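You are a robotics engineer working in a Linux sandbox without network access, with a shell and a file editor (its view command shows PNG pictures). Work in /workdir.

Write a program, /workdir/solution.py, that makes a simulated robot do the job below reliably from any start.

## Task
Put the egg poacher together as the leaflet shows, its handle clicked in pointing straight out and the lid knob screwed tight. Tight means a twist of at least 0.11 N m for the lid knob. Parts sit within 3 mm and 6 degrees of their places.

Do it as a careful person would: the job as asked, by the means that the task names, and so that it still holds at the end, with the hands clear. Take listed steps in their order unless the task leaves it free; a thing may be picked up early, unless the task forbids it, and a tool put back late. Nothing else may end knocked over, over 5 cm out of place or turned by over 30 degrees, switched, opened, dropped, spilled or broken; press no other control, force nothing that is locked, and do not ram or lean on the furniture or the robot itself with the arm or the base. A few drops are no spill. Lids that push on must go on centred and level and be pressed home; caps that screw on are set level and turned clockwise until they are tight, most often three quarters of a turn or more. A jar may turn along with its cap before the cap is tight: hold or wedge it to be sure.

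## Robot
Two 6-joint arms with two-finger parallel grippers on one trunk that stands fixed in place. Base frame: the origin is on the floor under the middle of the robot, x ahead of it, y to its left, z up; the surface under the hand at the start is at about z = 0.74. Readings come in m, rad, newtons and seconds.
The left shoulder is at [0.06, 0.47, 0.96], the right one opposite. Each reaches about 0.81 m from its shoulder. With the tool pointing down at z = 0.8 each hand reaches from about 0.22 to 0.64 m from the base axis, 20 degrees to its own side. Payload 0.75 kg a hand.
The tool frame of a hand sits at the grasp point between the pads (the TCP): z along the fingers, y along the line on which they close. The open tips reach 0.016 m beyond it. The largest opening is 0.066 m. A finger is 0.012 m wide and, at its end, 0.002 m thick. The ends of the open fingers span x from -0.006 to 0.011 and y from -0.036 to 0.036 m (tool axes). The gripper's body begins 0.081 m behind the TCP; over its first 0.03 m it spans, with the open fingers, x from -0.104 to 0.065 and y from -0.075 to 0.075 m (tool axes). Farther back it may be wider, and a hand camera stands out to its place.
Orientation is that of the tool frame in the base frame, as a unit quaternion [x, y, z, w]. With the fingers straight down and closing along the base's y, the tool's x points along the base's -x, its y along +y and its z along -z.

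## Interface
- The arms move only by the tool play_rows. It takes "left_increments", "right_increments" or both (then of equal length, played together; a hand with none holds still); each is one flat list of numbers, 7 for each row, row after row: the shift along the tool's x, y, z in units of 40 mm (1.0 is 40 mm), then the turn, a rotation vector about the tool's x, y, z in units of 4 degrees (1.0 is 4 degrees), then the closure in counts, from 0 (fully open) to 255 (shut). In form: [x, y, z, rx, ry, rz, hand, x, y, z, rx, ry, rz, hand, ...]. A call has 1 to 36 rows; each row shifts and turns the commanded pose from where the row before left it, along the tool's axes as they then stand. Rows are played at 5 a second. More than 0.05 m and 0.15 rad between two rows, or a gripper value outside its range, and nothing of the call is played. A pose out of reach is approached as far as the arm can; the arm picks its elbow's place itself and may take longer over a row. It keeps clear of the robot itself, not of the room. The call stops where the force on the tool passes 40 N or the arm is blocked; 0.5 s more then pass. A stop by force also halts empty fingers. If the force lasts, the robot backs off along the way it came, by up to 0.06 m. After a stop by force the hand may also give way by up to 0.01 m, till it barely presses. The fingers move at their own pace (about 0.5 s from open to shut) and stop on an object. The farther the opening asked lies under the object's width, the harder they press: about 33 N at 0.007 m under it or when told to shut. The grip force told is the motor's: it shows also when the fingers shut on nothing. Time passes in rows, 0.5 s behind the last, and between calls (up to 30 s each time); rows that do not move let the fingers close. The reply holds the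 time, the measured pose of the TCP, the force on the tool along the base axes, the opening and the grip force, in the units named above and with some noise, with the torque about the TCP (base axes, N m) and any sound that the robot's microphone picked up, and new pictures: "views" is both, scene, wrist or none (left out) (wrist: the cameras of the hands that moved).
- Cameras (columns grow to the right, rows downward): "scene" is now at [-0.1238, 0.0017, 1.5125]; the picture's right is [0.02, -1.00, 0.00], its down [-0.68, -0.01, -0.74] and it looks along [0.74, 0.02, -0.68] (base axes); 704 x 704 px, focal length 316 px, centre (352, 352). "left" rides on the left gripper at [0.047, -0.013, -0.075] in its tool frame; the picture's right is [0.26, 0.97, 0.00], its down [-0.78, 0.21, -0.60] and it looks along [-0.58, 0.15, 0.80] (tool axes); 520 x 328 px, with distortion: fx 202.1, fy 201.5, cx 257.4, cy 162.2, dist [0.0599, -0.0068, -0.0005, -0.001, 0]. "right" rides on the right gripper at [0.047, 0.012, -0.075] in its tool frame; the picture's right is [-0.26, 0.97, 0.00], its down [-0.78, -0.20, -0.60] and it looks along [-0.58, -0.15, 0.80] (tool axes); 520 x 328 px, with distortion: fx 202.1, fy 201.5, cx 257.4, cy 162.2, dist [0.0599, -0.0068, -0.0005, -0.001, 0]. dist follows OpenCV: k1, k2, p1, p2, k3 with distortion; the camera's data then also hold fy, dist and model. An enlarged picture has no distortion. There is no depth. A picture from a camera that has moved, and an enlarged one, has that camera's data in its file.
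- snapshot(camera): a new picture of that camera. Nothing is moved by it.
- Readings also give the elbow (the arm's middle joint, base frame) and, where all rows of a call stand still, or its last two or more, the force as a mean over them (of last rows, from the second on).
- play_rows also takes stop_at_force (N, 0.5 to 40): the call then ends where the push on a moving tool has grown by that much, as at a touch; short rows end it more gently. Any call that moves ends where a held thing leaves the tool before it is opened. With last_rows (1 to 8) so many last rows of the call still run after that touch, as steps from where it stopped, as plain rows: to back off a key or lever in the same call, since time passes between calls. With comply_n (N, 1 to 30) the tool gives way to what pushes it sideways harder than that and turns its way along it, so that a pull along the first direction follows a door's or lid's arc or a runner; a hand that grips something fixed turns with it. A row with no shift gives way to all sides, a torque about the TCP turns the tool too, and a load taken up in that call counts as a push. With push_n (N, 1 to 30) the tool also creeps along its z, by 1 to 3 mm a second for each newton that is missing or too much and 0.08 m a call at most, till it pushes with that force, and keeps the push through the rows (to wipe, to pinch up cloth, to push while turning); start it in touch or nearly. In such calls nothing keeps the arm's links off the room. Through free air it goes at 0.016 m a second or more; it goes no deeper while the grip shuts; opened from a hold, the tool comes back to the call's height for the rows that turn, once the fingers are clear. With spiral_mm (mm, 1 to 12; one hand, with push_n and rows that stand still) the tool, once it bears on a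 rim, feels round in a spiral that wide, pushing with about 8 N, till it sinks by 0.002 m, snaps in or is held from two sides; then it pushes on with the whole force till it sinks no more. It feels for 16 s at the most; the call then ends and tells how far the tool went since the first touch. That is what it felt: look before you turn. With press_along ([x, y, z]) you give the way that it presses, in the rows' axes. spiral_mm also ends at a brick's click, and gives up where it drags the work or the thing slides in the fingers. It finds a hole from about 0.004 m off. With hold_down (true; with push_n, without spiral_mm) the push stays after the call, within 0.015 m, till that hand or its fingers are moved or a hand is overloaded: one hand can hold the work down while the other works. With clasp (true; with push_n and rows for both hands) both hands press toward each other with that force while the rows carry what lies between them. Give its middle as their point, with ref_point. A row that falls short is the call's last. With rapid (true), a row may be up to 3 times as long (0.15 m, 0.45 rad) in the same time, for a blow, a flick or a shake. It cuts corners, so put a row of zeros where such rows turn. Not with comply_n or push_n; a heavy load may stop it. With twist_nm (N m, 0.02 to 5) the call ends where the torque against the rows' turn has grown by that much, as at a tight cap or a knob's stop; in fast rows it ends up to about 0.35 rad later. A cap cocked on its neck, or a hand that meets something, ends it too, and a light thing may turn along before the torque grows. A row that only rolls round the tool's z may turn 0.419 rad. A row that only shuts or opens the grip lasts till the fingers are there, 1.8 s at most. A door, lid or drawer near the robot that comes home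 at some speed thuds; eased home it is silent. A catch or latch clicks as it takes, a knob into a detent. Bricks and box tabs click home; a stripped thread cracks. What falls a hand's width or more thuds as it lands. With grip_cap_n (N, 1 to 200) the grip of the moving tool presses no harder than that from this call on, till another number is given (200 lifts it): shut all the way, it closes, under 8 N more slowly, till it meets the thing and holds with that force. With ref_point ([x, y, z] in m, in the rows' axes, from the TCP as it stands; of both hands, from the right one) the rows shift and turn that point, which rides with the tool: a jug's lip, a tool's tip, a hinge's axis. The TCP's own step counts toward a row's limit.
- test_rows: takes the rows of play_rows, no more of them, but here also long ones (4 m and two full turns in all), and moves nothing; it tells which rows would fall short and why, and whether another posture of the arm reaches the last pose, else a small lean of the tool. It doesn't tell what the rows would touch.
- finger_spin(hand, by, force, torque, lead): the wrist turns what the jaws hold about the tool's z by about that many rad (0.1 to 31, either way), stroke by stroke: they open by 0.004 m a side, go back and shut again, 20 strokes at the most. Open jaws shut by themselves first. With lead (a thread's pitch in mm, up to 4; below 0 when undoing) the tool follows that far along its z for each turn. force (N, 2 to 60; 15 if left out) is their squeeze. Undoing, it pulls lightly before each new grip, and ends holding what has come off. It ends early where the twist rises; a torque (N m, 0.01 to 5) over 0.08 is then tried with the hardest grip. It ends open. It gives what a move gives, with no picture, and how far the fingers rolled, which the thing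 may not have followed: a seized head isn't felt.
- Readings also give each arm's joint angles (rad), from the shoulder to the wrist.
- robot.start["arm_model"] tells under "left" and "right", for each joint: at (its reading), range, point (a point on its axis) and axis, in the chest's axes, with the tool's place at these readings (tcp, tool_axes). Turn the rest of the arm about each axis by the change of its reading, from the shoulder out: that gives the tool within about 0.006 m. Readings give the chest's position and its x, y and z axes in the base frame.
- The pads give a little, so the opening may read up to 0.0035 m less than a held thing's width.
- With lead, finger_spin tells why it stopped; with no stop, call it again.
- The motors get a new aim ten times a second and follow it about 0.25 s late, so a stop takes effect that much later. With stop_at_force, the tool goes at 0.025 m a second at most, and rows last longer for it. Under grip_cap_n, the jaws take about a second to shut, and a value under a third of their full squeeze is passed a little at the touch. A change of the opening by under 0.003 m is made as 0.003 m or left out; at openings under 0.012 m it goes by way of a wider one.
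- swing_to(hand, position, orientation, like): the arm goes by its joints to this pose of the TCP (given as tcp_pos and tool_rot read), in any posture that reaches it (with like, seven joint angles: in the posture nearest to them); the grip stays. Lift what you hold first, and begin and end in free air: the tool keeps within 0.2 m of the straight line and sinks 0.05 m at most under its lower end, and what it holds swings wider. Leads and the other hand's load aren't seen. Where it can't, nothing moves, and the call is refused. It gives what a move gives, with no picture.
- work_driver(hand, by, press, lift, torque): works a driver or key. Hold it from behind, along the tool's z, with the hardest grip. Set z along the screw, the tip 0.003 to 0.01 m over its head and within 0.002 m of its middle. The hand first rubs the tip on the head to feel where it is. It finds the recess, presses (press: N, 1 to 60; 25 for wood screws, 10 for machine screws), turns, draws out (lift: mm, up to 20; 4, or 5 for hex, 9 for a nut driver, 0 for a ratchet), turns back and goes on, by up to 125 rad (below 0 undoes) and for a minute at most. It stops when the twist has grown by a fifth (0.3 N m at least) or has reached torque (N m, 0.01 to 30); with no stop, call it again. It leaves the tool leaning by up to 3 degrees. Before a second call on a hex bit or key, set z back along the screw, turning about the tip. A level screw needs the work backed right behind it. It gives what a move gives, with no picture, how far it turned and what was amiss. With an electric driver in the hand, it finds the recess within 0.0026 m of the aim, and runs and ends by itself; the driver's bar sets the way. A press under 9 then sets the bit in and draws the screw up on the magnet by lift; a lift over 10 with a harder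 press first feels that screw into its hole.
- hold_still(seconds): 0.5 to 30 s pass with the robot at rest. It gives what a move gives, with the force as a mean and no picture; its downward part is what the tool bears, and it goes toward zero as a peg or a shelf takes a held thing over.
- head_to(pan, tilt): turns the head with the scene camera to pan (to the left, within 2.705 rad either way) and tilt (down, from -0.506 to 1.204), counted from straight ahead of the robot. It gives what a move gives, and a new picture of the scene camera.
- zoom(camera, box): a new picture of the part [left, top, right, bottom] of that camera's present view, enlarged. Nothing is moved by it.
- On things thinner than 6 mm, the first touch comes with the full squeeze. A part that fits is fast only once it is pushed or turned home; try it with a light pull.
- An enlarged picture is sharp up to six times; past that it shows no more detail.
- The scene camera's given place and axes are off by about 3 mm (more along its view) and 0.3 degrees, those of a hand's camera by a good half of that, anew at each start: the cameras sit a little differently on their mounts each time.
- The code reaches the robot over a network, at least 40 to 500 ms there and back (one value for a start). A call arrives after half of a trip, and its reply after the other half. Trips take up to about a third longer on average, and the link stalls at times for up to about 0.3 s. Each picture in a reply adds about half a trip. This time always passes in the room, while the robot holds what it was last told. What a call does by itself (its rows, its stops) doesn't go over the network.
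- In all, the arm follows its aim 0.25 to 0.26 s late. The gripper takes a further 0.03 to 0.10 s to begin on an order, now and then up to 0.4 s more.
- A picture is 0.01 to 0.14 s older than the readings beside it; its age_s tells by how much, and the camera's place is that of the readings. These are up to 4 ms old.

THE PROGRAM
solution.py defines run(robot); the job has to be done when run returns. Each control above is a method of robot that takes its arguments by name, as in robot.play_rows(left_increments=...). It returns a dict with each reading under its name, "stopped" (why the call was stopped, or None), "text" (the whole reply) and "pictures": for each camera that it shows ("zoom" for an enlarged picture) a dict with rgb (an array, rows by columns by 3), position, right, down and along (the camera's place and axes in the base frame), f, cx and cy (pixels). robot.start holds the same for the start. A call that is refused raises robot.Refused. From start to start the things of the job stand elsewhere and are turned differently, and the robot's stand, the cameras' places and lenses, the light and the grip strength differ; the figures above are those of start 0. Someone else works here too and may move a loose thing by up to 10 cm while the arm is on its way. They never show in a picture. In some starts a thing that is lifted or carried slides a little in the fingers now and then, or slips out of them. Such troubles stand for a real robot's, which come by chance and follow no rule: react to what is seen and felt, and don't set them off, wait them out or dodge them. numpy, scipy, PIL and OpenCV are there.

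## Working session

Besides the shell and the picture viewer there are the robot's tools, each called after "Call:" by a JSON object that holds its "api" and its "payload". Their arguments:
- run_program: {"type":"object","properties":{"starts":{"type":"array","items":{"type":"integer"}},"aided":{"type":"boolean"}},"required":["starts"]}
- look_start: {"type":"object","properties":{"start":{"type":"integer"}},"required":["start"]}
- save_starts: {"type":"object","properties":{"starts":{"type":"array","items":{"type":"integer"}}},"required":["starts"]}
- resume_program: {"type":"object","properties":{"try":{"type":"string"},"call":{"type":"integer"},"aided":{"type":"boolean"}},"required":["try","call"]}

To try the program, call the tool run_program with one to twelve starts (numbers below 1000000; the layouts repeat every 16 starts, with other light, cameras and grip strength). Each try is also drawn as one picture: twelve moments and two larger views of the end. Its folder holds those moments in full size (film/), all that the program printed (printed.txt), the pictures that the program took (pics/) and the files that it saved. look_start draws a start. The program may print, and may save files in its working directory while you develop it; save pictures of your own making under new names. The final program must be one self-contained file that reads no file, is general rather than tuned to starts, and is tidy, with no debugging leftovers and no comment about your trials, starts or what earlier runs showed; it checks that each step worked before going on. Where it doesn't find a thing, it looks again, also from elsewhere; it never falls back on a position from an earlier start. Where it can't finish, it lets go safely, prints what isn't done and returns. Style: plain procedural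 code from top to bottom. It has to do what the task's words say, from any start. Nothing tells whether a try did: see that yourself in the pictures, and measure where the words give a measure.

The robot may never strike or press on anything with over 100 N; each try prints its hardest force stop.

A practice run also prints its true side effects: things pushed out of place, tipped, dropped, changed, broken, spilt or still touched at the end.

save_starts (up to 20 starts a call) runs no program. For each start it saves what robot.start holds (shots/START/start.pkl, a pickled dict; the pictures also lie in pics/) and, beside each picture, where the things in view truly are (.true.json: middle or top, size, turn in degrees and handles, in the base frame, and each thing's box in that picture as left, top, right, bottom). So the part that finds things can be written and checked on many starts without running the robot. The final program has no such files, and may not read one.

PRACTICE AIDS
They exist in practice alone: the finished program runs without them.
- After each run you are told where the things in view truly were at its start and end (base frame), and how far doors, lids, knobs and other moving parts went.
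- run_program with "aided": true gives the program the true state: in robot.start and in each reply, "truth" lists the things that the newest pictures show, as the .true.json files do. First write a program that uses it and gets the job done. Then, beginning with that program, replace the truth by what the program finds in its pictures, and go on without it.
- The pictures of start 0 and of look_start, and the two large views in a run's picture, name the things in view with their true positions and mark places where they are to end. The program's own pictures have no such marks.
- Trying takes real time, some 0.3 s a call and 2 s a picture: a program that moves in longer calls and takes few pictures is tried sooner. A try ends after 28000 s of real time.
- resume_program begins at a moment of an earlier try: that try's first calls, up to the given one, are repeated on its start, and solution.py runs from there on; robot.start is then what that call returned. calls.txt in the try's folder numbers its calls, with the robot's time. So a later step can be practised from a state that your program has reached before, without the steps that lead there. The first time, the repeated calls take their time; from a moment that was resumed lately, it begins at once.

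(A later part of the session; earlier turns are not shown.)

```bash
cd /workdir; ls; wc -l src/*.py
```

```text
__pycache__
build.py
cl.sh
corr.pkl
dev_tail.py
dv.py
ed.py
fl.sh
g1.py
g2.py
g3.py
g4.py
g5.py
g6.py
g7.py
g8.py
g9.py
geo.py
hs.py
iy.py
k1.py
k2.py
kin.py
kn.py
lg.sh
lib.py
main.py
mont.py
op.py
ov.py
p1.py
p2.py
p3.py
p4.py
p5.py
p6.py
p7.py
pics
rs.py
runs
shots
solution.py
sp.py
src
st.py
start0
t1.py
t10.py
t11.py
t12.py
t13.py
t14.py
t15.py
t16.py
t17.py
t18.py
t19.py
t2.py
t20.py
t21.py
t22.py
t23.py
t24.py
t25.py
t26.py
t27.py
t3.py
t4.py
t5.py
t6.py
t7.py
t8.py
t9.py
tr.py
unused.py
vis.py
vision.py
x1.py
x2.py
x3.py
x4.py
x5.py
x6.py
x7.py
   76 src/a_poses.py
  131 src/b_shapes.py
  168 src/c_pictures.py
  285 src/d_survey.py
  316 src/e_arms.py
  173 src/f_plans.py
  108 src/g_handling.py
  284 src/h_steps.py
 1541 total
```

```bash
cd /workdir; cat src/a_poses.py src/b_shapes.py src/c_pictures.py
```

```text
"""Puts the egg poacher together: handle, insert, four cups, lid and knob, in the leaflet's order.

The parts are found by fitting their edges to the cameras' pictures. The pan is drawn to where the right hand can work
on it from above, and the left hand passes over what lies out of the right hand's reach. Before each step the table
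is looked over anew, so that whatever has been moved, has slipped or has not gone home is taken up again.
"""
from contextlib import suppress
from types import SimpleNamespace

import cv2
import numpy as np
from scipy.spatial.transform import Rotation

MM = 0.001
UP = np.array([0.0, 0.0, 1.0])
TABLE = 0.74
BOARD_TOP = TABLE + 12 * MM
SHOULDER = {"left": np.array([0.06, 0.47, 0.96]), "right": np.array([0.06, -0.47, 0.96])}


# ---------------------------------------------------------------- poses

def unit(v):
    return v / np.maximum(np.linalg.norm(v, axis=-1, keepdims=True), 1e-12)


def frame(position=(0, 0, 0), rotvec=(0, 0, 0)):
    T = np.eye(4)
    T[:3, :3] = Rotation.from_rotvec(rotvec).as_matrix()
    T[:3, 3] = position
    return T


def spin(degrees, axis=UP):
    return frame(rotvec=np.radians(degrees) * np.asarray(axis))


def heading(degrees):
    return np.array([np.cos(np.radians(degrees)), np.sin(np.radians(degrees)), 0.0])


def carry(T, points):
    return np.asarray(points, float) @ T[:3, :3].T + T[:3, 3]


def moved(T, shift=(0, 0, 0), turn=(0, 0, 0)):
    """T shifted, and turned about its own origin, both in the outer axes."""
    out = frame(T[:3, 3] + shift, turn)
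    out[:3, :3] = out[:3, :3] @ T[:3, :3]
    return out


def gap(A, B):
    """The shift and the turn, in one vector, that move A to B."""
    return np.r_[B[:3, 3] - A[:3, 3], Rotation.from_matrix(B[:3, :3] @ A[:3, :3].T).as_rotvec()]


def within(outer, T):
    """T as seen from the frame outer."""
    return np.linalg.solve(outer, T)


def yaw_of(T):
    return np.degrees(np.arctan2(T[..., 1, 0] - T[..., 0, 1], T[..., 0, 0] + T[..., 1, 1]))


def tilt_of(T):
    return np.degrees(np.arccos(np.clip(T[..., 2, 2], -1, 1)))


def levelled(T):
    return frame(T[:3, 3]) @ spin(yaw_of(T))


def wrap(degrees, period=360):
    return (degrees + period / 2) % period - period / 2


# ---------------------------------------------------------------- shapes

def chain(corners, pitch):
    """Points along a chain of straight edges, each with its tangent."""
    out = []
    for a, b in zip(np.array(corners[:-1], float), np.array(corners[1:], float)):
        n = int(np.clip(1.5 * np.linalg.norm(b - a) / pitch, 2, 40))
        out += [np.r_[a + (b - a) * (k + 1) / (n + 1), unit(b - a)] for k in range(n)]
    return np.array(out)


def shape(rings=(), walls=(), loops=(), rounded=(), rounding=3.0, dents=1.2, profile=(), bores=(), boxes=(), posts=(),
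          pitch=3.0, period=0):
    """A part's edges, in mm: rings (x, y, z, r), outlines of cones (r0, z0, r1, z1) round its axis, chains of sharp
    edges, and chains of rounded ones, which show only as the outline, with dents of so much. The turned profile, less
    its bores (x, y, r), and the boxes hide edges. The posts (x, y, top, r) are the room that the part takes up.
    It looks the same after a turn by period degrees (0: by any)."""
    sharp, round_edges = [chain(loop, pitch) for loop in loops], [chain(loop, pitch) for loop in rounded]
    for x, y, z, r in rings:
        a = np.linspace(0, 2 * np.pi, int(np.clip(2 * np.pi * r / pitch, 24, 120)), endpoint=False)
        sharp.append(np.c_[x + r * np.cos(a), y + r * np.sin(a), 0 * a + z, -np.sin(a), np.cos(a), 0 * a])
    cones = [(r0 + (r1 - r0) * t, z0 + (z1 - z0) * t, r1 - r0, z1 - z0)
             for r0, z0, r1, z1 in walls for t in np.linspace(0.15, 0.85, 5)]
    solid = np.zeros((400, 480), np.uint8)
    if len(profile):
        cv2.fillPoly(solid, [np.round(np.array(profile) * 4 + [0, 160]).astype(np.int32)], 1)
        solid = cv2.erode(solid, np.ones((5, 5), np.uint8))
    points = np.vstack(sharp + round_edges)[:, :3] * MM
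    return SimpleNamespace(sharp=np.vstack(sharp) * MM, rods=np.vstack(round_edges + [np.zeros((0, 6))]) * MM,
                           cones=np.array(cones, float).reshape(-1, 4) * MM, solid=solid, period=period,
                           rounding=rounding * MM, dents=dents * MM,
                           bores=np.array(bores, float).reshape(-1, 3) * MM,
                           boxes=np.array(boxes, float).reshape(-1, 2, 3) * MM, posts=np.array(posts, float) * MM,
                           points=points, middle=(points.min(0) + points.max(0)) / 2,
                           radius=np.ptp(points, axis=0).max() / 2)


def hidden(part, points, eye):
    """Which points (in the part's frame) the part's solid hides from the eye."""
    way = unit(eye - points)
    out = np.zeros(len(points), bool)
    if part.solid.any():
        ray = points[:, None] + way[:, None] * np.r_[1.5:30:1.0, 30:2000 * part.radius + 20:2.0][:, None] * MM
        r = np.clip(np.hypot(ray[..., 0], ray[..., 1]) * 4000, 0, 479).astype(int)
        z = np.clip(ray[..., 2] * 4000 + 160, 0, 399).astype(int)
        inside = part.solid[z, r] > 0
        for x, y, radius in part.bores:
            inside &= np.hypot(ray[..., 0] - x, ray[..., 1] - y) > radius + 0.5 * MM
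        out |= inside.any(1)
    for low, high in part.boxes:
        a, b = (low + 0.4 * MM - points) / (way + 1e-12), (high - 0.4 * MM - points) / (way + 1e-12)
        out |= np.maximum(np.minimum(a, b).max(1), 0) < np.maximum(a, b).min(1)
    return out


def covered(covers, points, eye):
    """Which points are hidden from the eye by any of some parts, each given with its pose."""
    out = np.zeros(len(points), bool)
    for part, T in covers:
        out |= hidden(part, carry(np.linalg.inv(T), points), carry(np.linalg.inv(T), eye))
    return out


def edges_seen(part, eye):
    """Points and tangents of the edges and outlines that show from the eye (all in the part's frame)."""
    r, z, dr, dz = part.cones.T
    cosine = (dz * r + dr * (eye[2] - z)) / (dz * np.hypot(eye[0], eye[1]) + 1e-12)
    ok = np.abs(cosine) < 0.98
    r, z, dr, dz = (np.tile(v[ok], 2) for v in (r, z, dr, dz))
    a = np.arctan2(eye[1], eye[0]) + np.r_[np.arccos(cosine[ok]), -np.arccos(cosine[ok])]
    rods = np.vstack([part.rods, part.rods * [1, 1, 1, -1, -1, -1]])
    aside = unit(np.cross(rods[:, 3:], eye - rods[:, :3]))
    outermost = (aside @ part.rods[:, :3].T).max(1, initial=-1) < (aside * rods[:, :3]).sum(1) + part.dents
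    edges = np.vstack([part.sharp, (rods + np.c_[part.rounding * aside, 0 * aside])[outermost],
                       np.c_[r * np.cos(a), r * np.sin(a), z, dr * np.cos(a), dr * np.sin(a), dz]])
    points, tangents = edges[:, :3], unit(edges[:, 3:])
    show = ~hidden(part, points, eye)
    return points[show], tangents[show]


# Each part's frame has its origin at the middle of its underside (the handle's: of its peg's) and z up.
# x points to the pan's lug, along the handle, to a cup's tab and between two holes of the insert.
# The board's origin is the middle of its top; its posts are the handle's rests and the leaflet's foot behind it.
HOLES = [52 * heading(a)[:2] for a in (45, 135, 225, 315)]
HANDLE_PLAN = [(-8, -6.95), (135.9, -10.45), (144, -2.2), (144, 2.2), (135.9, 10.45), (-8, 6.95), (-8, -6.95)]
BOARD = shape(loops=[[(-160, -430, 0), (160, -430, 0), (160, 430, 0), (-160, 430, 0), (-160, -430, 0)],
                     [(-160, -430, -12), (-160, 430, -12)]],
              posts=[(x, y, 20, 12) for x in (-138, -125, -112) for y in (-233, -317)]
              + [(220, y, 20, 30) for y in range(-210, 211, 42)])
PAN = shape(rings=[(0, 0, 58, 101.5), (0, 0, 58, 98.5), (0, 0, 42.5, 92.3), (0, 0, 3, 86), (0, 0, 40.5, 101.5),
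                   (117.3, 0, 35, 7.2)],
            loops=[[(101, -11.7, z), (128, -11.7, z), (128, 11.7, z), (101, 11.7, z)] for z in (34.7, 21.3)],
            profile=[(0, 0), (88, 0), (96, 11), (96, 38), (101.5, 40.5), (101.5, 58), (98.5, 58), (98.5, 42.5),
                     (92.3, 42.5), (92.3, 10), (86, 3), (0, 3)],
            boxes=[[(100, -12, 21), (128, 12, 35)]], posts=[(0, 0, 58, 102), (116, 0, 35, 16)], period=360)
LUG = SimpleNamespace(**{**vars(PAN), "sharp": PAN.sharp[PAN.sharp[:, 0] > 103 * MM]})
HANDLE = shape(rings=[(18, 0, 32.3, 6.05)] * 2 + [(0, 0, 0, 6.1)], walls=[(6.1, 1, 6.1, 12)],
               rounded=[[(x, y, z) for x, y in HANDLE_PLAN] for z in (15, 27.3)]
               + [[(x, y, 15), (x, y, 27.3)] for x, y in HANDLE_PLAN[:-1]],
               profile=[(0, 0), (6, 0), (6, 12), (0, 12)], boxes=[[(-10, -9.3, 12.2), (138, 9.3, 30)]],
               posts=[(x, 0, 32, 15) for x in range(0, 140, 19)], pitch=2.5, period=360)
INSERT = shape(rings=[(x, y, z, r) for x, y, r in [(0, 0, 97)] + [(*h, 28.5) for h in HOLES] for z in (0, 3)]
               + [(0, 0, 28.5, 8.5), (0, 0, 11, 8.7)], walls=[(9, 11, 9, 28)],
               profile=[(0, 0), (97, 0), (97, 3), (4, 3), (4, 11), (9, 11), (9, 29), (0, 29)],
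               bores=[(*h, 28.5) for h in HOLES], posts=[(0, 0, 3, 97), (0, 0, 29, 9)], pitch=4.5, period=90)
CUP = shape(rings=[(0, 0, 27, 31.5), (0, 0, 27, 25.7), (0, 0, 2, 20), (0, 0, 10, 24.8)],
            rounded=[[(28.8, -6.5, 27), (28.8, -6.5, 42.7), (28.8, 6.5, 42.7), (28.8, 6.5, 27)]], rounding=1.5,
            profile=[(0, 0), (18, 0), (24.8, 10), (27, 25), (31.5, 25), (31.5, 27), (0, 27)],
            boxes=[[(27.5, -7.3, 27), (30.1, 7.3, 43.3)]], posts=[(0, 0, 27, 32), (26, 0, 44, 8)], period=360)
LID = shape(rings=[(0, 0, 7, 102.5), (0, 0, 9, 102.5), (0, 0, 12, 93.9), (0, 0, 66, 2)]
            + [(0, 0, 55, 13), (0, 0, 39.5, 14)] * 2, walls=[(14, 40, 14, 54), (2.9, 55, 2.9, 65)] * 2,
            rounded=[[(*84.5 * heading(a)[:2], 23.7) for a in np.arange(0, 361, 7.5)]], rounding=8, dents=3, pitch=4,
            profile=[(0, 0), (96, 0), (96, 7), (102.5, 7), (102.5, 9), (93.5, 12), (92, 23), (86, 29), (50, 36),
                     (14, 39.5), (14, 55), (3, 55), (3, 66), (0, 66)],
            posts=[(0, 0, 12, 103), (0, 0, 31, 93), (0, 0, 39, 50), (0, 0, 66, 14)])
LOBES = [(19.3 + 0.56 * np.cos(np.radians(12 * a))) * heading(a)[:2] for a in np.arange(0, 361, 7.5)]
KNOB = shape(rings=[(0, 0, 0, 13), (0, 0, 0, 4.3), (0, 0, 27.3, 18.8)], walls=[(21, 14, 21, 26), (13, 0, 13, 7)],
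             rounded=[[(*corner, z) for corner in LOBES] for z in (14.35, 24.9)], rounding=1.5, dents=1.9,
             profile=[(0, 0), (13, 0), (13, 7.5), (20.3, 13), (20.3, 26), (17, 27.6), (0, 28)],
             posts=[(0, 0, 28, 22)], period=30)
TAB = np.array([28.8, 0, 36.5])
CUPS = ("cup 1", "cup 2", "cup 3", "cup 4")
PARTS = {"pan": PAN, "handle": HANDLE, "insert": INSERT, **dict.fromkeys(CUPS, CUP), "lid": LID, "knob": KNOB}

# The fingers, in the tool's frame: the outline of the open tips, and the hull of one finger from its pad outward.
FINGERTIPS = shape(loops=[[(15, 47 * s, -14), (9.2, 33.4 * s, 16), (-1.2, 33.4 * s, 16), (-6.7, 33.4 * s, -14)]
                          for s in (1, -1)], pitch=1.5)
FINGER_HULL = [(-1.5, 0, 16), (9.5, 0, 16), (9.5, 1, 16), (-17, 0, -70), (17, 0, -45), (21, 25, -40), (-17, 25, -40),
               (21, 27, -48), (17, 27, -70), (-17, 27, -70)]


# ---------------------------------------------------------------- pictures

def project(pic, points):
    d = np.asarray(points, float) - pic["position"]
    depth = np.maximum(d @ pic["along"], 0.004)
    x, y = d @ pic["right"] / depth, d @ pic["down"] / depth
    if "dist" in pic:
        k1, k2, p1, p2 = pic["dist"][:4]
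        r2 = np.minimum(x * x + y * y, 4.0)
        k = 1 + k1 * r2 + k2 * r2 * r2
        x, y = x * k + 2 * p1 * x * y + p2 * (r2 + 2 * x * x), y * k + p1 * (r2 + 2 * y * y) + 2 * p2 * x * y
    return np.stack([pic["cx"] + pic["f"] * x, pic["cy"] + pic.get("fy", pic["f"]) * y], -1)


def sample(image, pixels):
    flat = pixels.reshape(-1, pixels.shape[-2], 2).astype(np.float32)
    out = cv2.remap(image, flat, None, cv2.INTER_LINEAR, borderMode=cv2.BORDER_REPLICATE)
    return out.reshape(pixels.shape[:-1] + image.shape[2:])


def prepare(pic):
    """A copy of a picture with what the edge search needs; "free" marks the pixels that may be used."""
    image = 16 * np.sqrt(pic["rgb"].astype(np.float32) + 4)
    soft = cv2.GaussianBlur(image, (0, 0), 1.2)
    gx, gy = cv2.Sobel(soft, -1, 1, 0, scale=1 / 8), cv2.Sobel(soft, -1, 0, 1, scale=1 / 8)
    return {**pic, **{key: np.array(pic[key], float) for key in ("position", "right", "down", "along")},
            "image": cv2.GaussianBlur(image, (0, 0), 0.7),
            "tensor": np.dstack([(gx * gx).sum(2), (gx * gy).sum(2), (gy * gy).sum(2)]),
            "free": np.pad(np.ones(np.subtract(image.shape[:2], 6), np.uint8), 3)}


def usable(pic, pixels):
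    rows, columns = pic["free"].shape
    return pic["free"][np.clip(pixels[..., 1], 0, rows - 1).astype(int),
                       np.clip(pixels[..., 0], 0, columns - 1).astype(int)] > 0


def blot(pic, mask, points):
    """Clears the pixels of a mask that the hull of some points takes up in a picture."""
    points = points[(points - pic["position"]) @ pic["along"] > 0.008]
    if len(points):
        hull = cv2.convexHull(project(pic, points).astype(np.int32))
        cv2.fillPoly(mask, [hull], 0)
        cv2.polylines(mask, [hull], True, 0, 7)


def outline(pic, part, T, covers=()):
    """A part's edge points that should show in a picture: in its own frame, as pixels, and their normals."""
    points, tangents = edges_seen(part, carry(np.linalg.inv(T), pic["position"]))
    world = carry(T, points)
    show = ((world - pic["position"]) @ pic["along"] > 0.02) & ~covered(covers, world, pic["position"])
    pixels = project(pic, world)
    along = unit(project(pic, carry(T, points + 1e-4 * tangents)) - pixels)
    return points[show], pixels[show], along[show][:, ::-1] * [1, -1]


def edge_strength(pic, pixels, normals):
    """From 0 to 1: how clearly edges with these normals run through each set of pixels."""
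    xx, xy, yy = np.moveaxis(sample(pic["tensor"], pixels), -1, 0)
    across = xx * normals[..., 0] ** 2 + 2 * xy * normals[..., 0] * normals[..., 1] + yy * normals[..., 1] ** 2
    g = np.maximum(np.sqrt(np.maximum(across, 0)) - 1.5 * np.sqrt(np.maximum(xx + yy - across, 0)), 0)
    show = usable(pic, pixels)
    return (g / (g + 3.0) * show).sum(-1) / (0.5 * show.sum(-1) + 0.5 * show.shape[-1])


def edge_offsets(pic, pixels, normals, reach):
    """For each pixel, the way along its normal to the best edge within reach, and that edge's clearness."""
    steps = np.arange(-reach - 1.0, reach + 1.01, 0.5)
    line = pixels[:, None] + steps[None, :, None] * normals[:, None]
    side = normals[:, None, ::-1] * [1, -1]
    colours = sum(sample(pic["image"], line + s * side) for s in (-1.2, 0, 1.2)) / 3
    g = np.linalg.norm(colours[:, 2:] - colours[:, :-2], axis=2)
    a, b, c = g[:, :-2], g[:, 1:-1], g[:, 2:]
    at = steps[2:-2]
    clear = b / (b + 5.0) * ((b >= a) & (b > c)) * usable(pic, line[:, 2:-2])
    best = (np.arange(len(g)), np.argmax(clear * np.exp(-(at / reach) ** 2), axis=1))
    fine = 0.25 * (a[best] - c[best]) / np.minimum(a[best] - 2 * b[best] + c[best], -1e-6)
    return at[best[1]] + np.clip(fine, -0.25, 0.25), clear[best]


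def loose(shift, tilt, turn, rise=None):
    """A spread of so many mm sideways and up, and degrees of tilt and turn."""
    return np.diag(np.r_[np.array([shift, shift, shift if rise is None else rise]) * MM,
                         np.radians([tilt, tilt, turn])] ** 2)


def refine(pic, part, T, prior, spread, covers=(), reaches=(6, 4, 3, 2, 2)):
    """Pulls a part's pose onto the picture's edges, held loosely to the prior pose by the 6 x 6 spread.
    The fit holds the pose, its spread, and as its score the share of the edges that the picture bears out."""
    hold = np.linalg.inv(spread)
    for reach in reaches:
        points, pixels, normals = outline(pic, part, T, covers)
        show = usable(pic, pixels)
        if show.sum() < 10:
            return SimpleNamespace(pose=T, spread=spread, score=0.0, borne=0.0)
        points, pixels, normals = points[show], pixels[show], normals[show]
        offsets, clear = edge_offsets(pic, pixels, normals, reach)
        arms = points @ T[:3, :3].T
        rates = np.stack([((project(pic, T[:3, 3] + arms + d) - pixels) * normals).sum(1)
                          for d in 1e-5 * np.eye(3)], 1) / 1e-5
        J = np.c_[rates, np.cross(arms, rates)]
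        pull, step = hold @ gap(T, prior), np.zeros(6)
        for _ in range(4):
            w = 0.5 * clear ** 2 / (1 + ((offsets - J @ step) / (0.3 * reach)) ** 2) ** 2
            firm = J.T @ (J * w[:, None]) + hold
            step = np.linalg.solve(firm, J.T @ (w * offsets) + pull)
        T = moved(T, step[:3], step[3:])
    borne = np.minimum(clear / 0.6, 1) * np.exp(-0.5 * ((offsets - J @ step) / 0.8) ** 2)
    return SimpleNamespace(pose=T, spread=np.linalg.inv(firm), score=borne.sum() / (len(borne) + 4),
                           borne=borne.sum())


def merit(fit):
    """A fit's worth beside one that shows other edges of the part: its score, weighted by how many bear it out."""
    return fit.score * fit.borne ** 0.5


def grid(half_x, half_y, stride):
    """Level shifts in rows and columns, up to so far each way."""
    xs, ys = (np.arange(-round(half / stride), round(half / stride) + 1) * stride for half in (half_x, half_y))
    return np.stack(np.meshgrid(xs, ys, [0.0], indexing="ij"), -1)[:, :, 0]


def peaks(score, size, keep):
    """The rows and columns of the highest few local maxima."""
    score = score.astype(np.float32)
    found = np.argwhere(score >= cv2.dilate(score, np.ones((size, size), np.uint8)))
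    return sorted(map(tuple, found), key=lambda k: -score[k])[:keep]


def sweep(pic, part, T, half_x, half_y, covers=(), keep=2):
    """The best few places for a part as it slides level by up to so far from T, with their scores."""
    points, _, normals = outline(pic, part, T, covers)
    if len(points) < 10:
        return []
    pick = slice(None, None, max(1, len(points) // 80))
    world = carry(T, points[pick])
    stride = max(1.8 * np.linalg.norm(world.mean(0) - pic["position"]) / pic["f"], min(half_x / 16, 4 * MM))
    shifts = grid(half_x, half_y, stride)
    score = np.vstack([edge_strength(pic, project(pic, rows[:, :, None] + world), normals[pick])
                       for rows in np.array_split(shifts, 1 + shifts.size // 12000)])
    return [(score[k], moved(T, shifts[k])) for k in peaks(score, 5, keep)]


def locate(pic, part, guesses, radius, spread, covers=(), keep=5):
    """The best fit of a part that lies within radius of one of the guessed poses."""
    starts = sorted(((score, T) for guess in guesses for score, T in sweep(pic, part, guess, radius, radius, covers)),
                    key=lambda start: -start[0])[:keep]
    fits = [refine(pic, part, T, T, spread, covers) for _, T in starts]
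    fits.append(SimpleNamespace(pose=guesses[0], spread=spread, score=0.0, borne=0.0))
    return max(fits, key=lambda fit: fit.score)


def best_turn(pic, part, fit, spread, covers=()):
    """The fit, or a better one with the part turned about its own axis. The pan's turn shows by its lug alone."""
    if not part.period or part is HANDLE:
        return fit
    mark = LUG if part is PAN else part
    stride = min(np.degrees(2.5 * MM / part.radius), part.period / 12)
    turned = [fit.pose @ spin(a) for a in np.arange(0, part.period, stride)]
    views = [outline(pic, mark, T, covers)[1:] for T in turned]
    score = np.array([edge_strength(pic, *view) * len(view[0]) ** 0.5 if len(view[0]) > 9 else 0 for view in views])
    fits = [fit] + [refine(pic, part, turned[k], turned[k], spread, covers, (4, 3, 2, 2))
                    for k, _ in peaks(score[:, None], 5, 3)]
    marks = [refine(pic, mark, fit.pose, fit.pose, loose(0.3, 0.1, 0.1), covers, (2,)) for fit in fits]
    return fits[np.argmax([merit(seen) for seen in marks])]
```

```bash
cd /workdir; cat src/d_survey.py
```

```text
# ---------------------------------------------------------------- looking the table over

WORK_AREA = np.array([0.49, -0.10, BOARD_TOP])
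WORK_HALF = (0.305, 0.62)
BASE_PLATE = np.array([(x, y, 0.833) for x in (0.0, 0.185) for y in (-0.62, 0.62)])
FAIR, SURE = 0.5, 0.68
GROUPS = {"pan": ("pan", "handle"), "insert": ("insert", *CUPS), "lid": ("lid",), "knob": ("knob",)}


def zoom_on(job, points, margin):
    """An enlarged picture from the scene camera round some points, with a margin in its pixels."""
    pixels = project(job.scene, points)
    middle, half = (pixels.min(0) + pixels.max(0)) / 2, np.ptp(pixels, axis=0).max() / 2 + margin
    box = [float(v) for v in np.r_[middle - half, middle + half]]
    pic = prepare(job.robot.zoom(camera="scene", box=box)["pictures"]["zoom"])
    blot(pic, pic["free"], BASE_PLATE)
    return pic


def close_up(job, spot, hand=None):
    """The sharpest picture of what lies round a spot, from the scene camera or else from a hand's."""
    if hand:
        return hand_picture(job, hand, spot + grid(0.12, 0.12, 0.12).reshape(-1, 3))
    return zoom_on(job, [spot], 58 * job.scene["f"] / 316)


def find_board(pic):
    """The board's pose, by the step in brightness round its edge."""
    light = np.log(pic["image"][..., 1])
    rim = BOARD.points[BOARD.points[:, 2] == 0]
    inward = -np.sign(rim) * (np.abs(rim) > np.array([159, 429, 1]) * MM) * 6 * MM
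    shifts = grid(0.18, 0.25, 4 * MM)
    inner, outer = (sample(light, project(pic, WORK_AREA + shifts[:, :, None] + rim + s * inward)) for s in (1, -1))
    T = frame(WORK_AREA + shifts[peaks(np.clip(inner - outer, -0.05, 0.05).mean(2), 5, 1)[0]])
    return refine(pic, BOARD, T, T, loose(10, 0.05, 2, 0.2))


def inside_board(job, points):
    """How far points lie inside the board's edge (below zero: outside)."""
    return (np.array([160, 430]) * MM - np.abs(carry(np.linalg.inv(job.board), points)[..., :2])).min(-1)


def surface_under(job, points):
    return np.where(inside_board(job, points) > 0, BOARD_TOP, TABLE)


def support_under(job, name, points):
    """How high a part is borne at some points: by the table, the board, or the pan and what is fitted in it."""
    if name == "pan":
        return surface_under(job, points)
    top = 83 if "lid" in job.seated else 52 if PARTS[name].radius > 50 * MM else 46 if "insert" in job.seated else 3
    over_pan = np.linalg.norm((points - job.places["pan"][:3, 3])[..., :2], axis=-1) < 0.1
    return np.where(over_pan, job.places["pan"][2, 3] + top * MM, surface_under(job, points))


def resting(part, turned, spot, level):
    """The pose of a part, turned so, whose middle is over a spot and whose lowest point is at a level."""
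    middle = carry(turned, part.middle)
    lowest = min(carry(turned, np.vstack([part.points, [0, 0, 0]]))[:, 2])
    return moved(turned, [spot[0] - middle[0], spot[1] - middle[1], level - lowest])


def ways_to_lie(part, tumbled):
    """The ways in which a part may be turned when it stands or leans on the board's edge, or when it has tumbled."""
    if part is HANDLE:
        lying = [spin(roll, [1, 0, 0]) for roll in (90, 180, 270)] if tumbled else [np.eye(4), spin(5, [0, 1, 0])]
        return [spin(a) @ way for a in range(0, 360, 6) for way in lying]
    if part is CUP:
        tilts = (65, 100, 170) if tumbled else (0, 25)
    elif part is KNOB:
        tilts = (25, 90, 180) if tumbled else (0, 59)
    else:
        tilts = (0,) if part is PAN else (15,) if tumbled else (0, 6.5)
    return [spin(tilt, heading(a)) @ spin(turn) for tilt in tilts for turn in ((0, 10, 20) if part is KNOB else (0,))
            for a in range(0, 360 if tilt % 180 else 1, 30 if tilt > 9 else 45)]


def colour_map(job, pic, part):
    """From 0 to 1: how much each pixel has a cup's yellow, or else the black of the handle and the knob."""
    rgb = cv2.GaussianBlur(pic["rgb"].astype(np.float32), (0, 0), 1) + 2
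    board = project(pic, carry(job.board, grid(0.15, 0.42, 0.02)))
    wood = np.median(sample(rgb, board)[usable(pic, board) == usable(pic, board).max()], axis=0)
    red, green, blue = np.moveaxis(rgb / wood, -1, 0)
    if part is CUP:
        return np.clip((0.85 - blue / green) / 0.2, 0, 1)
    return np.maximum(np.clip((0.36 - red) / 0.1, 0, 1),
                      np.clip((0.75 - red) / 0.15, 0, 1) * np.clip((blue / red - 1.1) / 0.15, 0, 1))


def has_its_colour(job, pic, part, T):
    if part.radius > 90 * MM:
        return True
    inner = project(pic, carry(T, 0.7 * part.points + 0.3 * part.middle))
    show = usable(pic, inner)
    return (sample(colour_map(job, pic, part).astype(np.float32), inner) * show).sum() > 0.45 * show.sum()


def likely_spots(job, pic, name):
    """Where a wide picture suggests a part's middle to be, the likeliest first and other parts' places last."""
    part, free = PARTS[name], pic["free"].copy()
    for other, T in job.places.items():
        if other != name and (part is not CUP or PARTS[other] is CUP):
            blot(pic, free, carry(T, np.vstack([PARTS[other].points, PARTS[other].points * [1, 1, 0]])))
    if name in ("pan", "insert", "lid"):
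        found = [start for y in (-2, 0, 2) for start in sweep({**pic, "free": free}, part, frame(
            WORK_AREA + [0, y * WORK_HALF[1] / 3, 0]), WORK_HALF[0], WORK_HALF[1] / 3)]
        on_pan = [job.places["pan"][:3, 3] + 50 * MM * UP] if job.seated else []
        return [T[:3, 3] for _, T in sorted(found, key=lambda start: -start[0])[:3]] + on_pan
    spots = WORK_AREA + grid(*WORK_HALF, 4 * MM)
    spots[..., 2] = support_under(job, name, spots) + 15 * MM
    colour = colour_map(job, pic, part) * (free if part is CUP else 0.25 * pic["free"] + 0.75 * free)
    plan = sample(colour.astype(np.float32), project(pic, spots))
    score = cv2.GaussianBlur(plan, (0, 0), part.radius / (7 * MM), borderType=cv2.BORDER_CONSTANT)
    if part is KNOB:
        score -= cv2.GaussianBlur(plan, (0, 0), 9, borderType=cv2.BORDER_CONSTANT)
    return [spots[k] for k in peaks(score, 11, 3) if score[k] > 0.05]


def covers_of(job, name, but=()):
    """The other parts near a part, with their poses."""
    return [(PARTS[other], T) for other, T in job.places.items() if other != name and other not in but
            and np.linalg.norm(T[:3, 3] - job.places.get(name, T)[:3, 3]) < 0.3]


def base_of(name):
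    """The part that a part is put onto."""
    return "insert" if name in CUPS else "lid" if name == "knob" else "pan"


def put(job, name, T):
    """Notes a part's place. All that is fitted to it goes along with it."""
    for other in job.seated:
        if base_of(other) == name:
            put(job, other, T @ within(job.places[name], job.places[other]))
    job.places[name] = T


def assembly(job, pic, only=PARTS):
    """The pan and all that is fitted to it as one shape, made of the edges that show from a picture's camera."""
    eye = carry(np.linalg.inv(job.places["pan"]), pic["position"])
    members = {name: within(job.places["pan"], job.places[name]) for name in ("pan", *job.seated)}
    edges = []
    for name, seat in members.items():
        if name in only:
            points, tangents = edges_seen(PARTS[name], carry(np.linalg.inv(seat), eye))
            points, tangents = carry(seat, points), tangents @ seat[:3, :3].T
            covers = [(PARTS[other], T) for other, T in members.items() if other != name]
            edges.append(np.c_[points, tangents][~covered(covers, points, eye)])
    return SimpleNamespace(**{**vars(PAN), "sharp": np.vstack(edges), "solid": np.zeros(1), "boxes": []})


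def single_out(job, pic, name):
    """Measures the pan with its handle, the insert with its cups or the lid by themselves, for they have some play
    in each other. Their turn is changed much only where the picture clearly shows it. Tells the fit's score."""
    pan, part = job.places["pan"], assembly(job, pic, GROUPS[name])
    fit, turned = (locate(pic, part, [pan @ spin(a) for a in turns], 5 * MM, loose(3, 0.1, 2, 0.3), keep=12)
                   for turns in ([0], [-6, -4, -2, 2, 4, 6]))
    fit = turned if turned.score > fit.score + 0.03 else fit
    if fit.score > FAIR:
        put(job, name, levelled(fit.pose @ within(pan, job.places[name])))
    return fit.score


def examine(job, wide, name, spot, hand):
    """The best fit of a part whose middle is about over a spot, however it lies there."""
    part, covers = PARTS[name], covers_of(job, name)
    big = part.radius > 50 * MM
    reach = 0 if big else 15 * MM
    pic, best = close_up(job, spot + part.middle * [0, 0, 1], hand), None
    for tumbled in (False, True):
        rests = 7 * MM if part is HANDLE else 0
        guesses = [resting(part, turned, spot, level + rests * (tilt_of(turned) < 1))
                   for turned in ways_to_lie(part, tumbled)
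                   for level in np.unique(support_under(job, name, spot + grid(reach, reach, 0.015)))]
        spread = loose(10, 0.05 if part is PAN else 4 if big else 8, 10, 4)
        if big:
            rough = best_turn(wide, part, locate(wide, part, guesses, 25 * MM, spread), spread)
            guesses = [moved(rough.pose, rise * MM * unit(rough.pose[:3, 3] - pic["position"])) for rise in (-8, 0, 8)]
        fit = locate(pic, part, guesses, (5 if big else 15) * MM, spread, covers, 3 if big else 10)
        fit = best_turn(pic, part, fit, spread, covers)
        best = fit if best is None or fit.score > best.score + 0.05 else best
        if best.score > SURE:
            break
    return best


def find(job, wide, name, hand=None):
    """Looks for a loose part in a wide picture and notes its place. Tells whether it was found."""
    taken = [carry(T, PARTS[other].middle) for other, T in job.places.items() if other in CUPS]
    score, place = 0.62 if hand else FAIR, None
    for spot in likely_spots(job, wide, name):
        fit = examine(job, wide, name, spot, hand)
        middle = carry(fit.pose, PARTS[name].middle)
        twin = name in CUPS and any(np.linalg.norm(middle - point) < 20 * MM for point in taken)
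        if fit.score > score and not twin and has_its_colour(job, wide, PARTS[name], fit.pose):
            score, place = fit.score, fit.pose
        if score > (0.62 if name == "pan" else SURE):
            break
    if place is not None:
        job.places[name] = levelled(place) if tilt_of(place) < 1 + 0.2 / PARTS[name].radius else place
    return place is not None


def find_from_elsewhere(job, name):
    """Looks for a part from above with the hands' cameras, from one place after the other."""
    found = False
    for hand, places in (("right", [(0.3, -0.15), (0.5, -0.2), (0.5, -0.5), (0.3, -0.5)]),
                         ("left", [(0.3, 0.15), (0.5, 0.2), (0.4, 0.45)])):
        for x, y in places:
            if not found:
                follow(job, hand, [frame([x, y, 1.03]) @ spin(10, [0, 1, 0]) @ DOWN], 35 * MM)
                found = find(job, hand_picture(job, hand), name, hand)
        park(job, hand)
    return found


def track_pan(job, wide):
    """Finds the pan, with what is fitted to it, round its last place. Tells its close-up."""
    last, spread = job.surveyed["pan"][0], loose(5, 0.05, 3, 0.2)
    for radius, turns in ((20 * MM, range(-6, 7, 3)), (150 * MM, range(-60, 61, 5))):
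        put(job, "pan", last)
        put(job, "pan", locate(wide, assembly(job, wide), [last @ spin(a) for a in turns], radius, spread).pose)
        pic = close_up(job, carry(job.places["pan"], [0.04, 0, 0.04]))
        if single_out(job, pic, "pan") > FAIR:
            return pic
    raise Mishap("the pan is not to be seen")


def skew_of(pan, handle):
    """By how many degrees the handle is turned anticlockwise from pointing straight away from the pan's middle."""
    x, y, _ = within(levelled(handle), pan)[:3, 3]
    return np.degrees(np.arctan2(y, -x))


def check_seat(job, pic, name):
    """Measures how a fitted part lies. If that is not as the leaflet shows, it counts as loose again, unless it is
    fast or has been laid in three times; then it is noted as doubtful."""
    part, T = PARTS[name], job.places[name]
    big = part.radius > 90 * MM
    guesses = [T] + [T @ spin(3.5, heading(a)) for a in range(0, 360, 45) if big]
    guesses += [T @ spin(a) for a in (-12, -8, -4, 4, 8, 12) if part is INSERT or part is CUP]
    fit = locate(pic, part, guesses, 8 * MM, loose(3, 3, 4, 0.3), covers_of(job, name), 9)
    error = min((gap(seat, fit.pose) for seat in seats(job, name)), key=lambda e: 100 * np.hypot(*e[:2]) + abs(e[5]))
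    turn = abs(skew_of(job.places["pan"], fit.pose) if part is HANDLE else np.degrees(error[5]) * (part.period > 30))
    level = tilt_of(fit.pose) < (1.5 if big else 5)
    job.doubted.discard(name)
    if fit.score > 0.45 and np.hypot(*error[:2]) < 3.5 * MM and turn < (3 if big else 4.5) and level:
        put(job, name, T if name == "handle" else levelled(fit.pose))
    elif name in ("handle", "knob") or job.tries[name] >= 3:
        job.doubted.add(name)
    else:
        job.seated.remove(name)
        del job.places[name]
        if fit.score > FAIR:
            job.places[name] = fit.pose


def clearness(pic, name, T):
    return edge_strength(pic, *outline(pic, PARTS[name], T)[1:])


def survey(job):
    """Parks the hands, checks the parts that were fitted last, and brings the places of all parts up to date.
    A part that the hand has missed twice running is looked for from elsewhere first."""
    for hand in SHOULDER:
        park(job, hand)
    wide = zoom_on(job, WORK_AREA + np.array([-1, 1])[:, None] * [0.26, WORK_HALF[1], 0], 0)
    job.board = find_board(wide).pose
    fitted = {name: job.places[name] for name in ("pan", *job.seated) if job.seated}
    job.places = {name: T for name, (T, clear) in job.surveyed.items()
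                  if name != "pan" and name not in job.touched and clearness(wide, name, T) > 0.8 * clear} | fitted
    if job.seated:
        pic, last = track_pan(job, wide), job.seated[-1]
        if base_of(last) != "pan":
            single_out(job, pic, base_of(last))
        for name in [name for name in job.seated if PARTS[name] is PARTS[last]]:
            check_seat(job, pic, name)
    for name in ("pan", "insert", "lid", "handle", *CUPS, "knob"):
        if not (name in job.places or job.misses[name] % 3 == 2 and find_from_elsewhere(job, name)
                or find(job, wide, name) or find_from_elsewhere(job, name)):
            raise Mishap(f"the {name} is not to be seen")
        job.surveyed[name] = job.places[name], clearness(wide, name, job.places[name])
        job.touched.discard(name)
```

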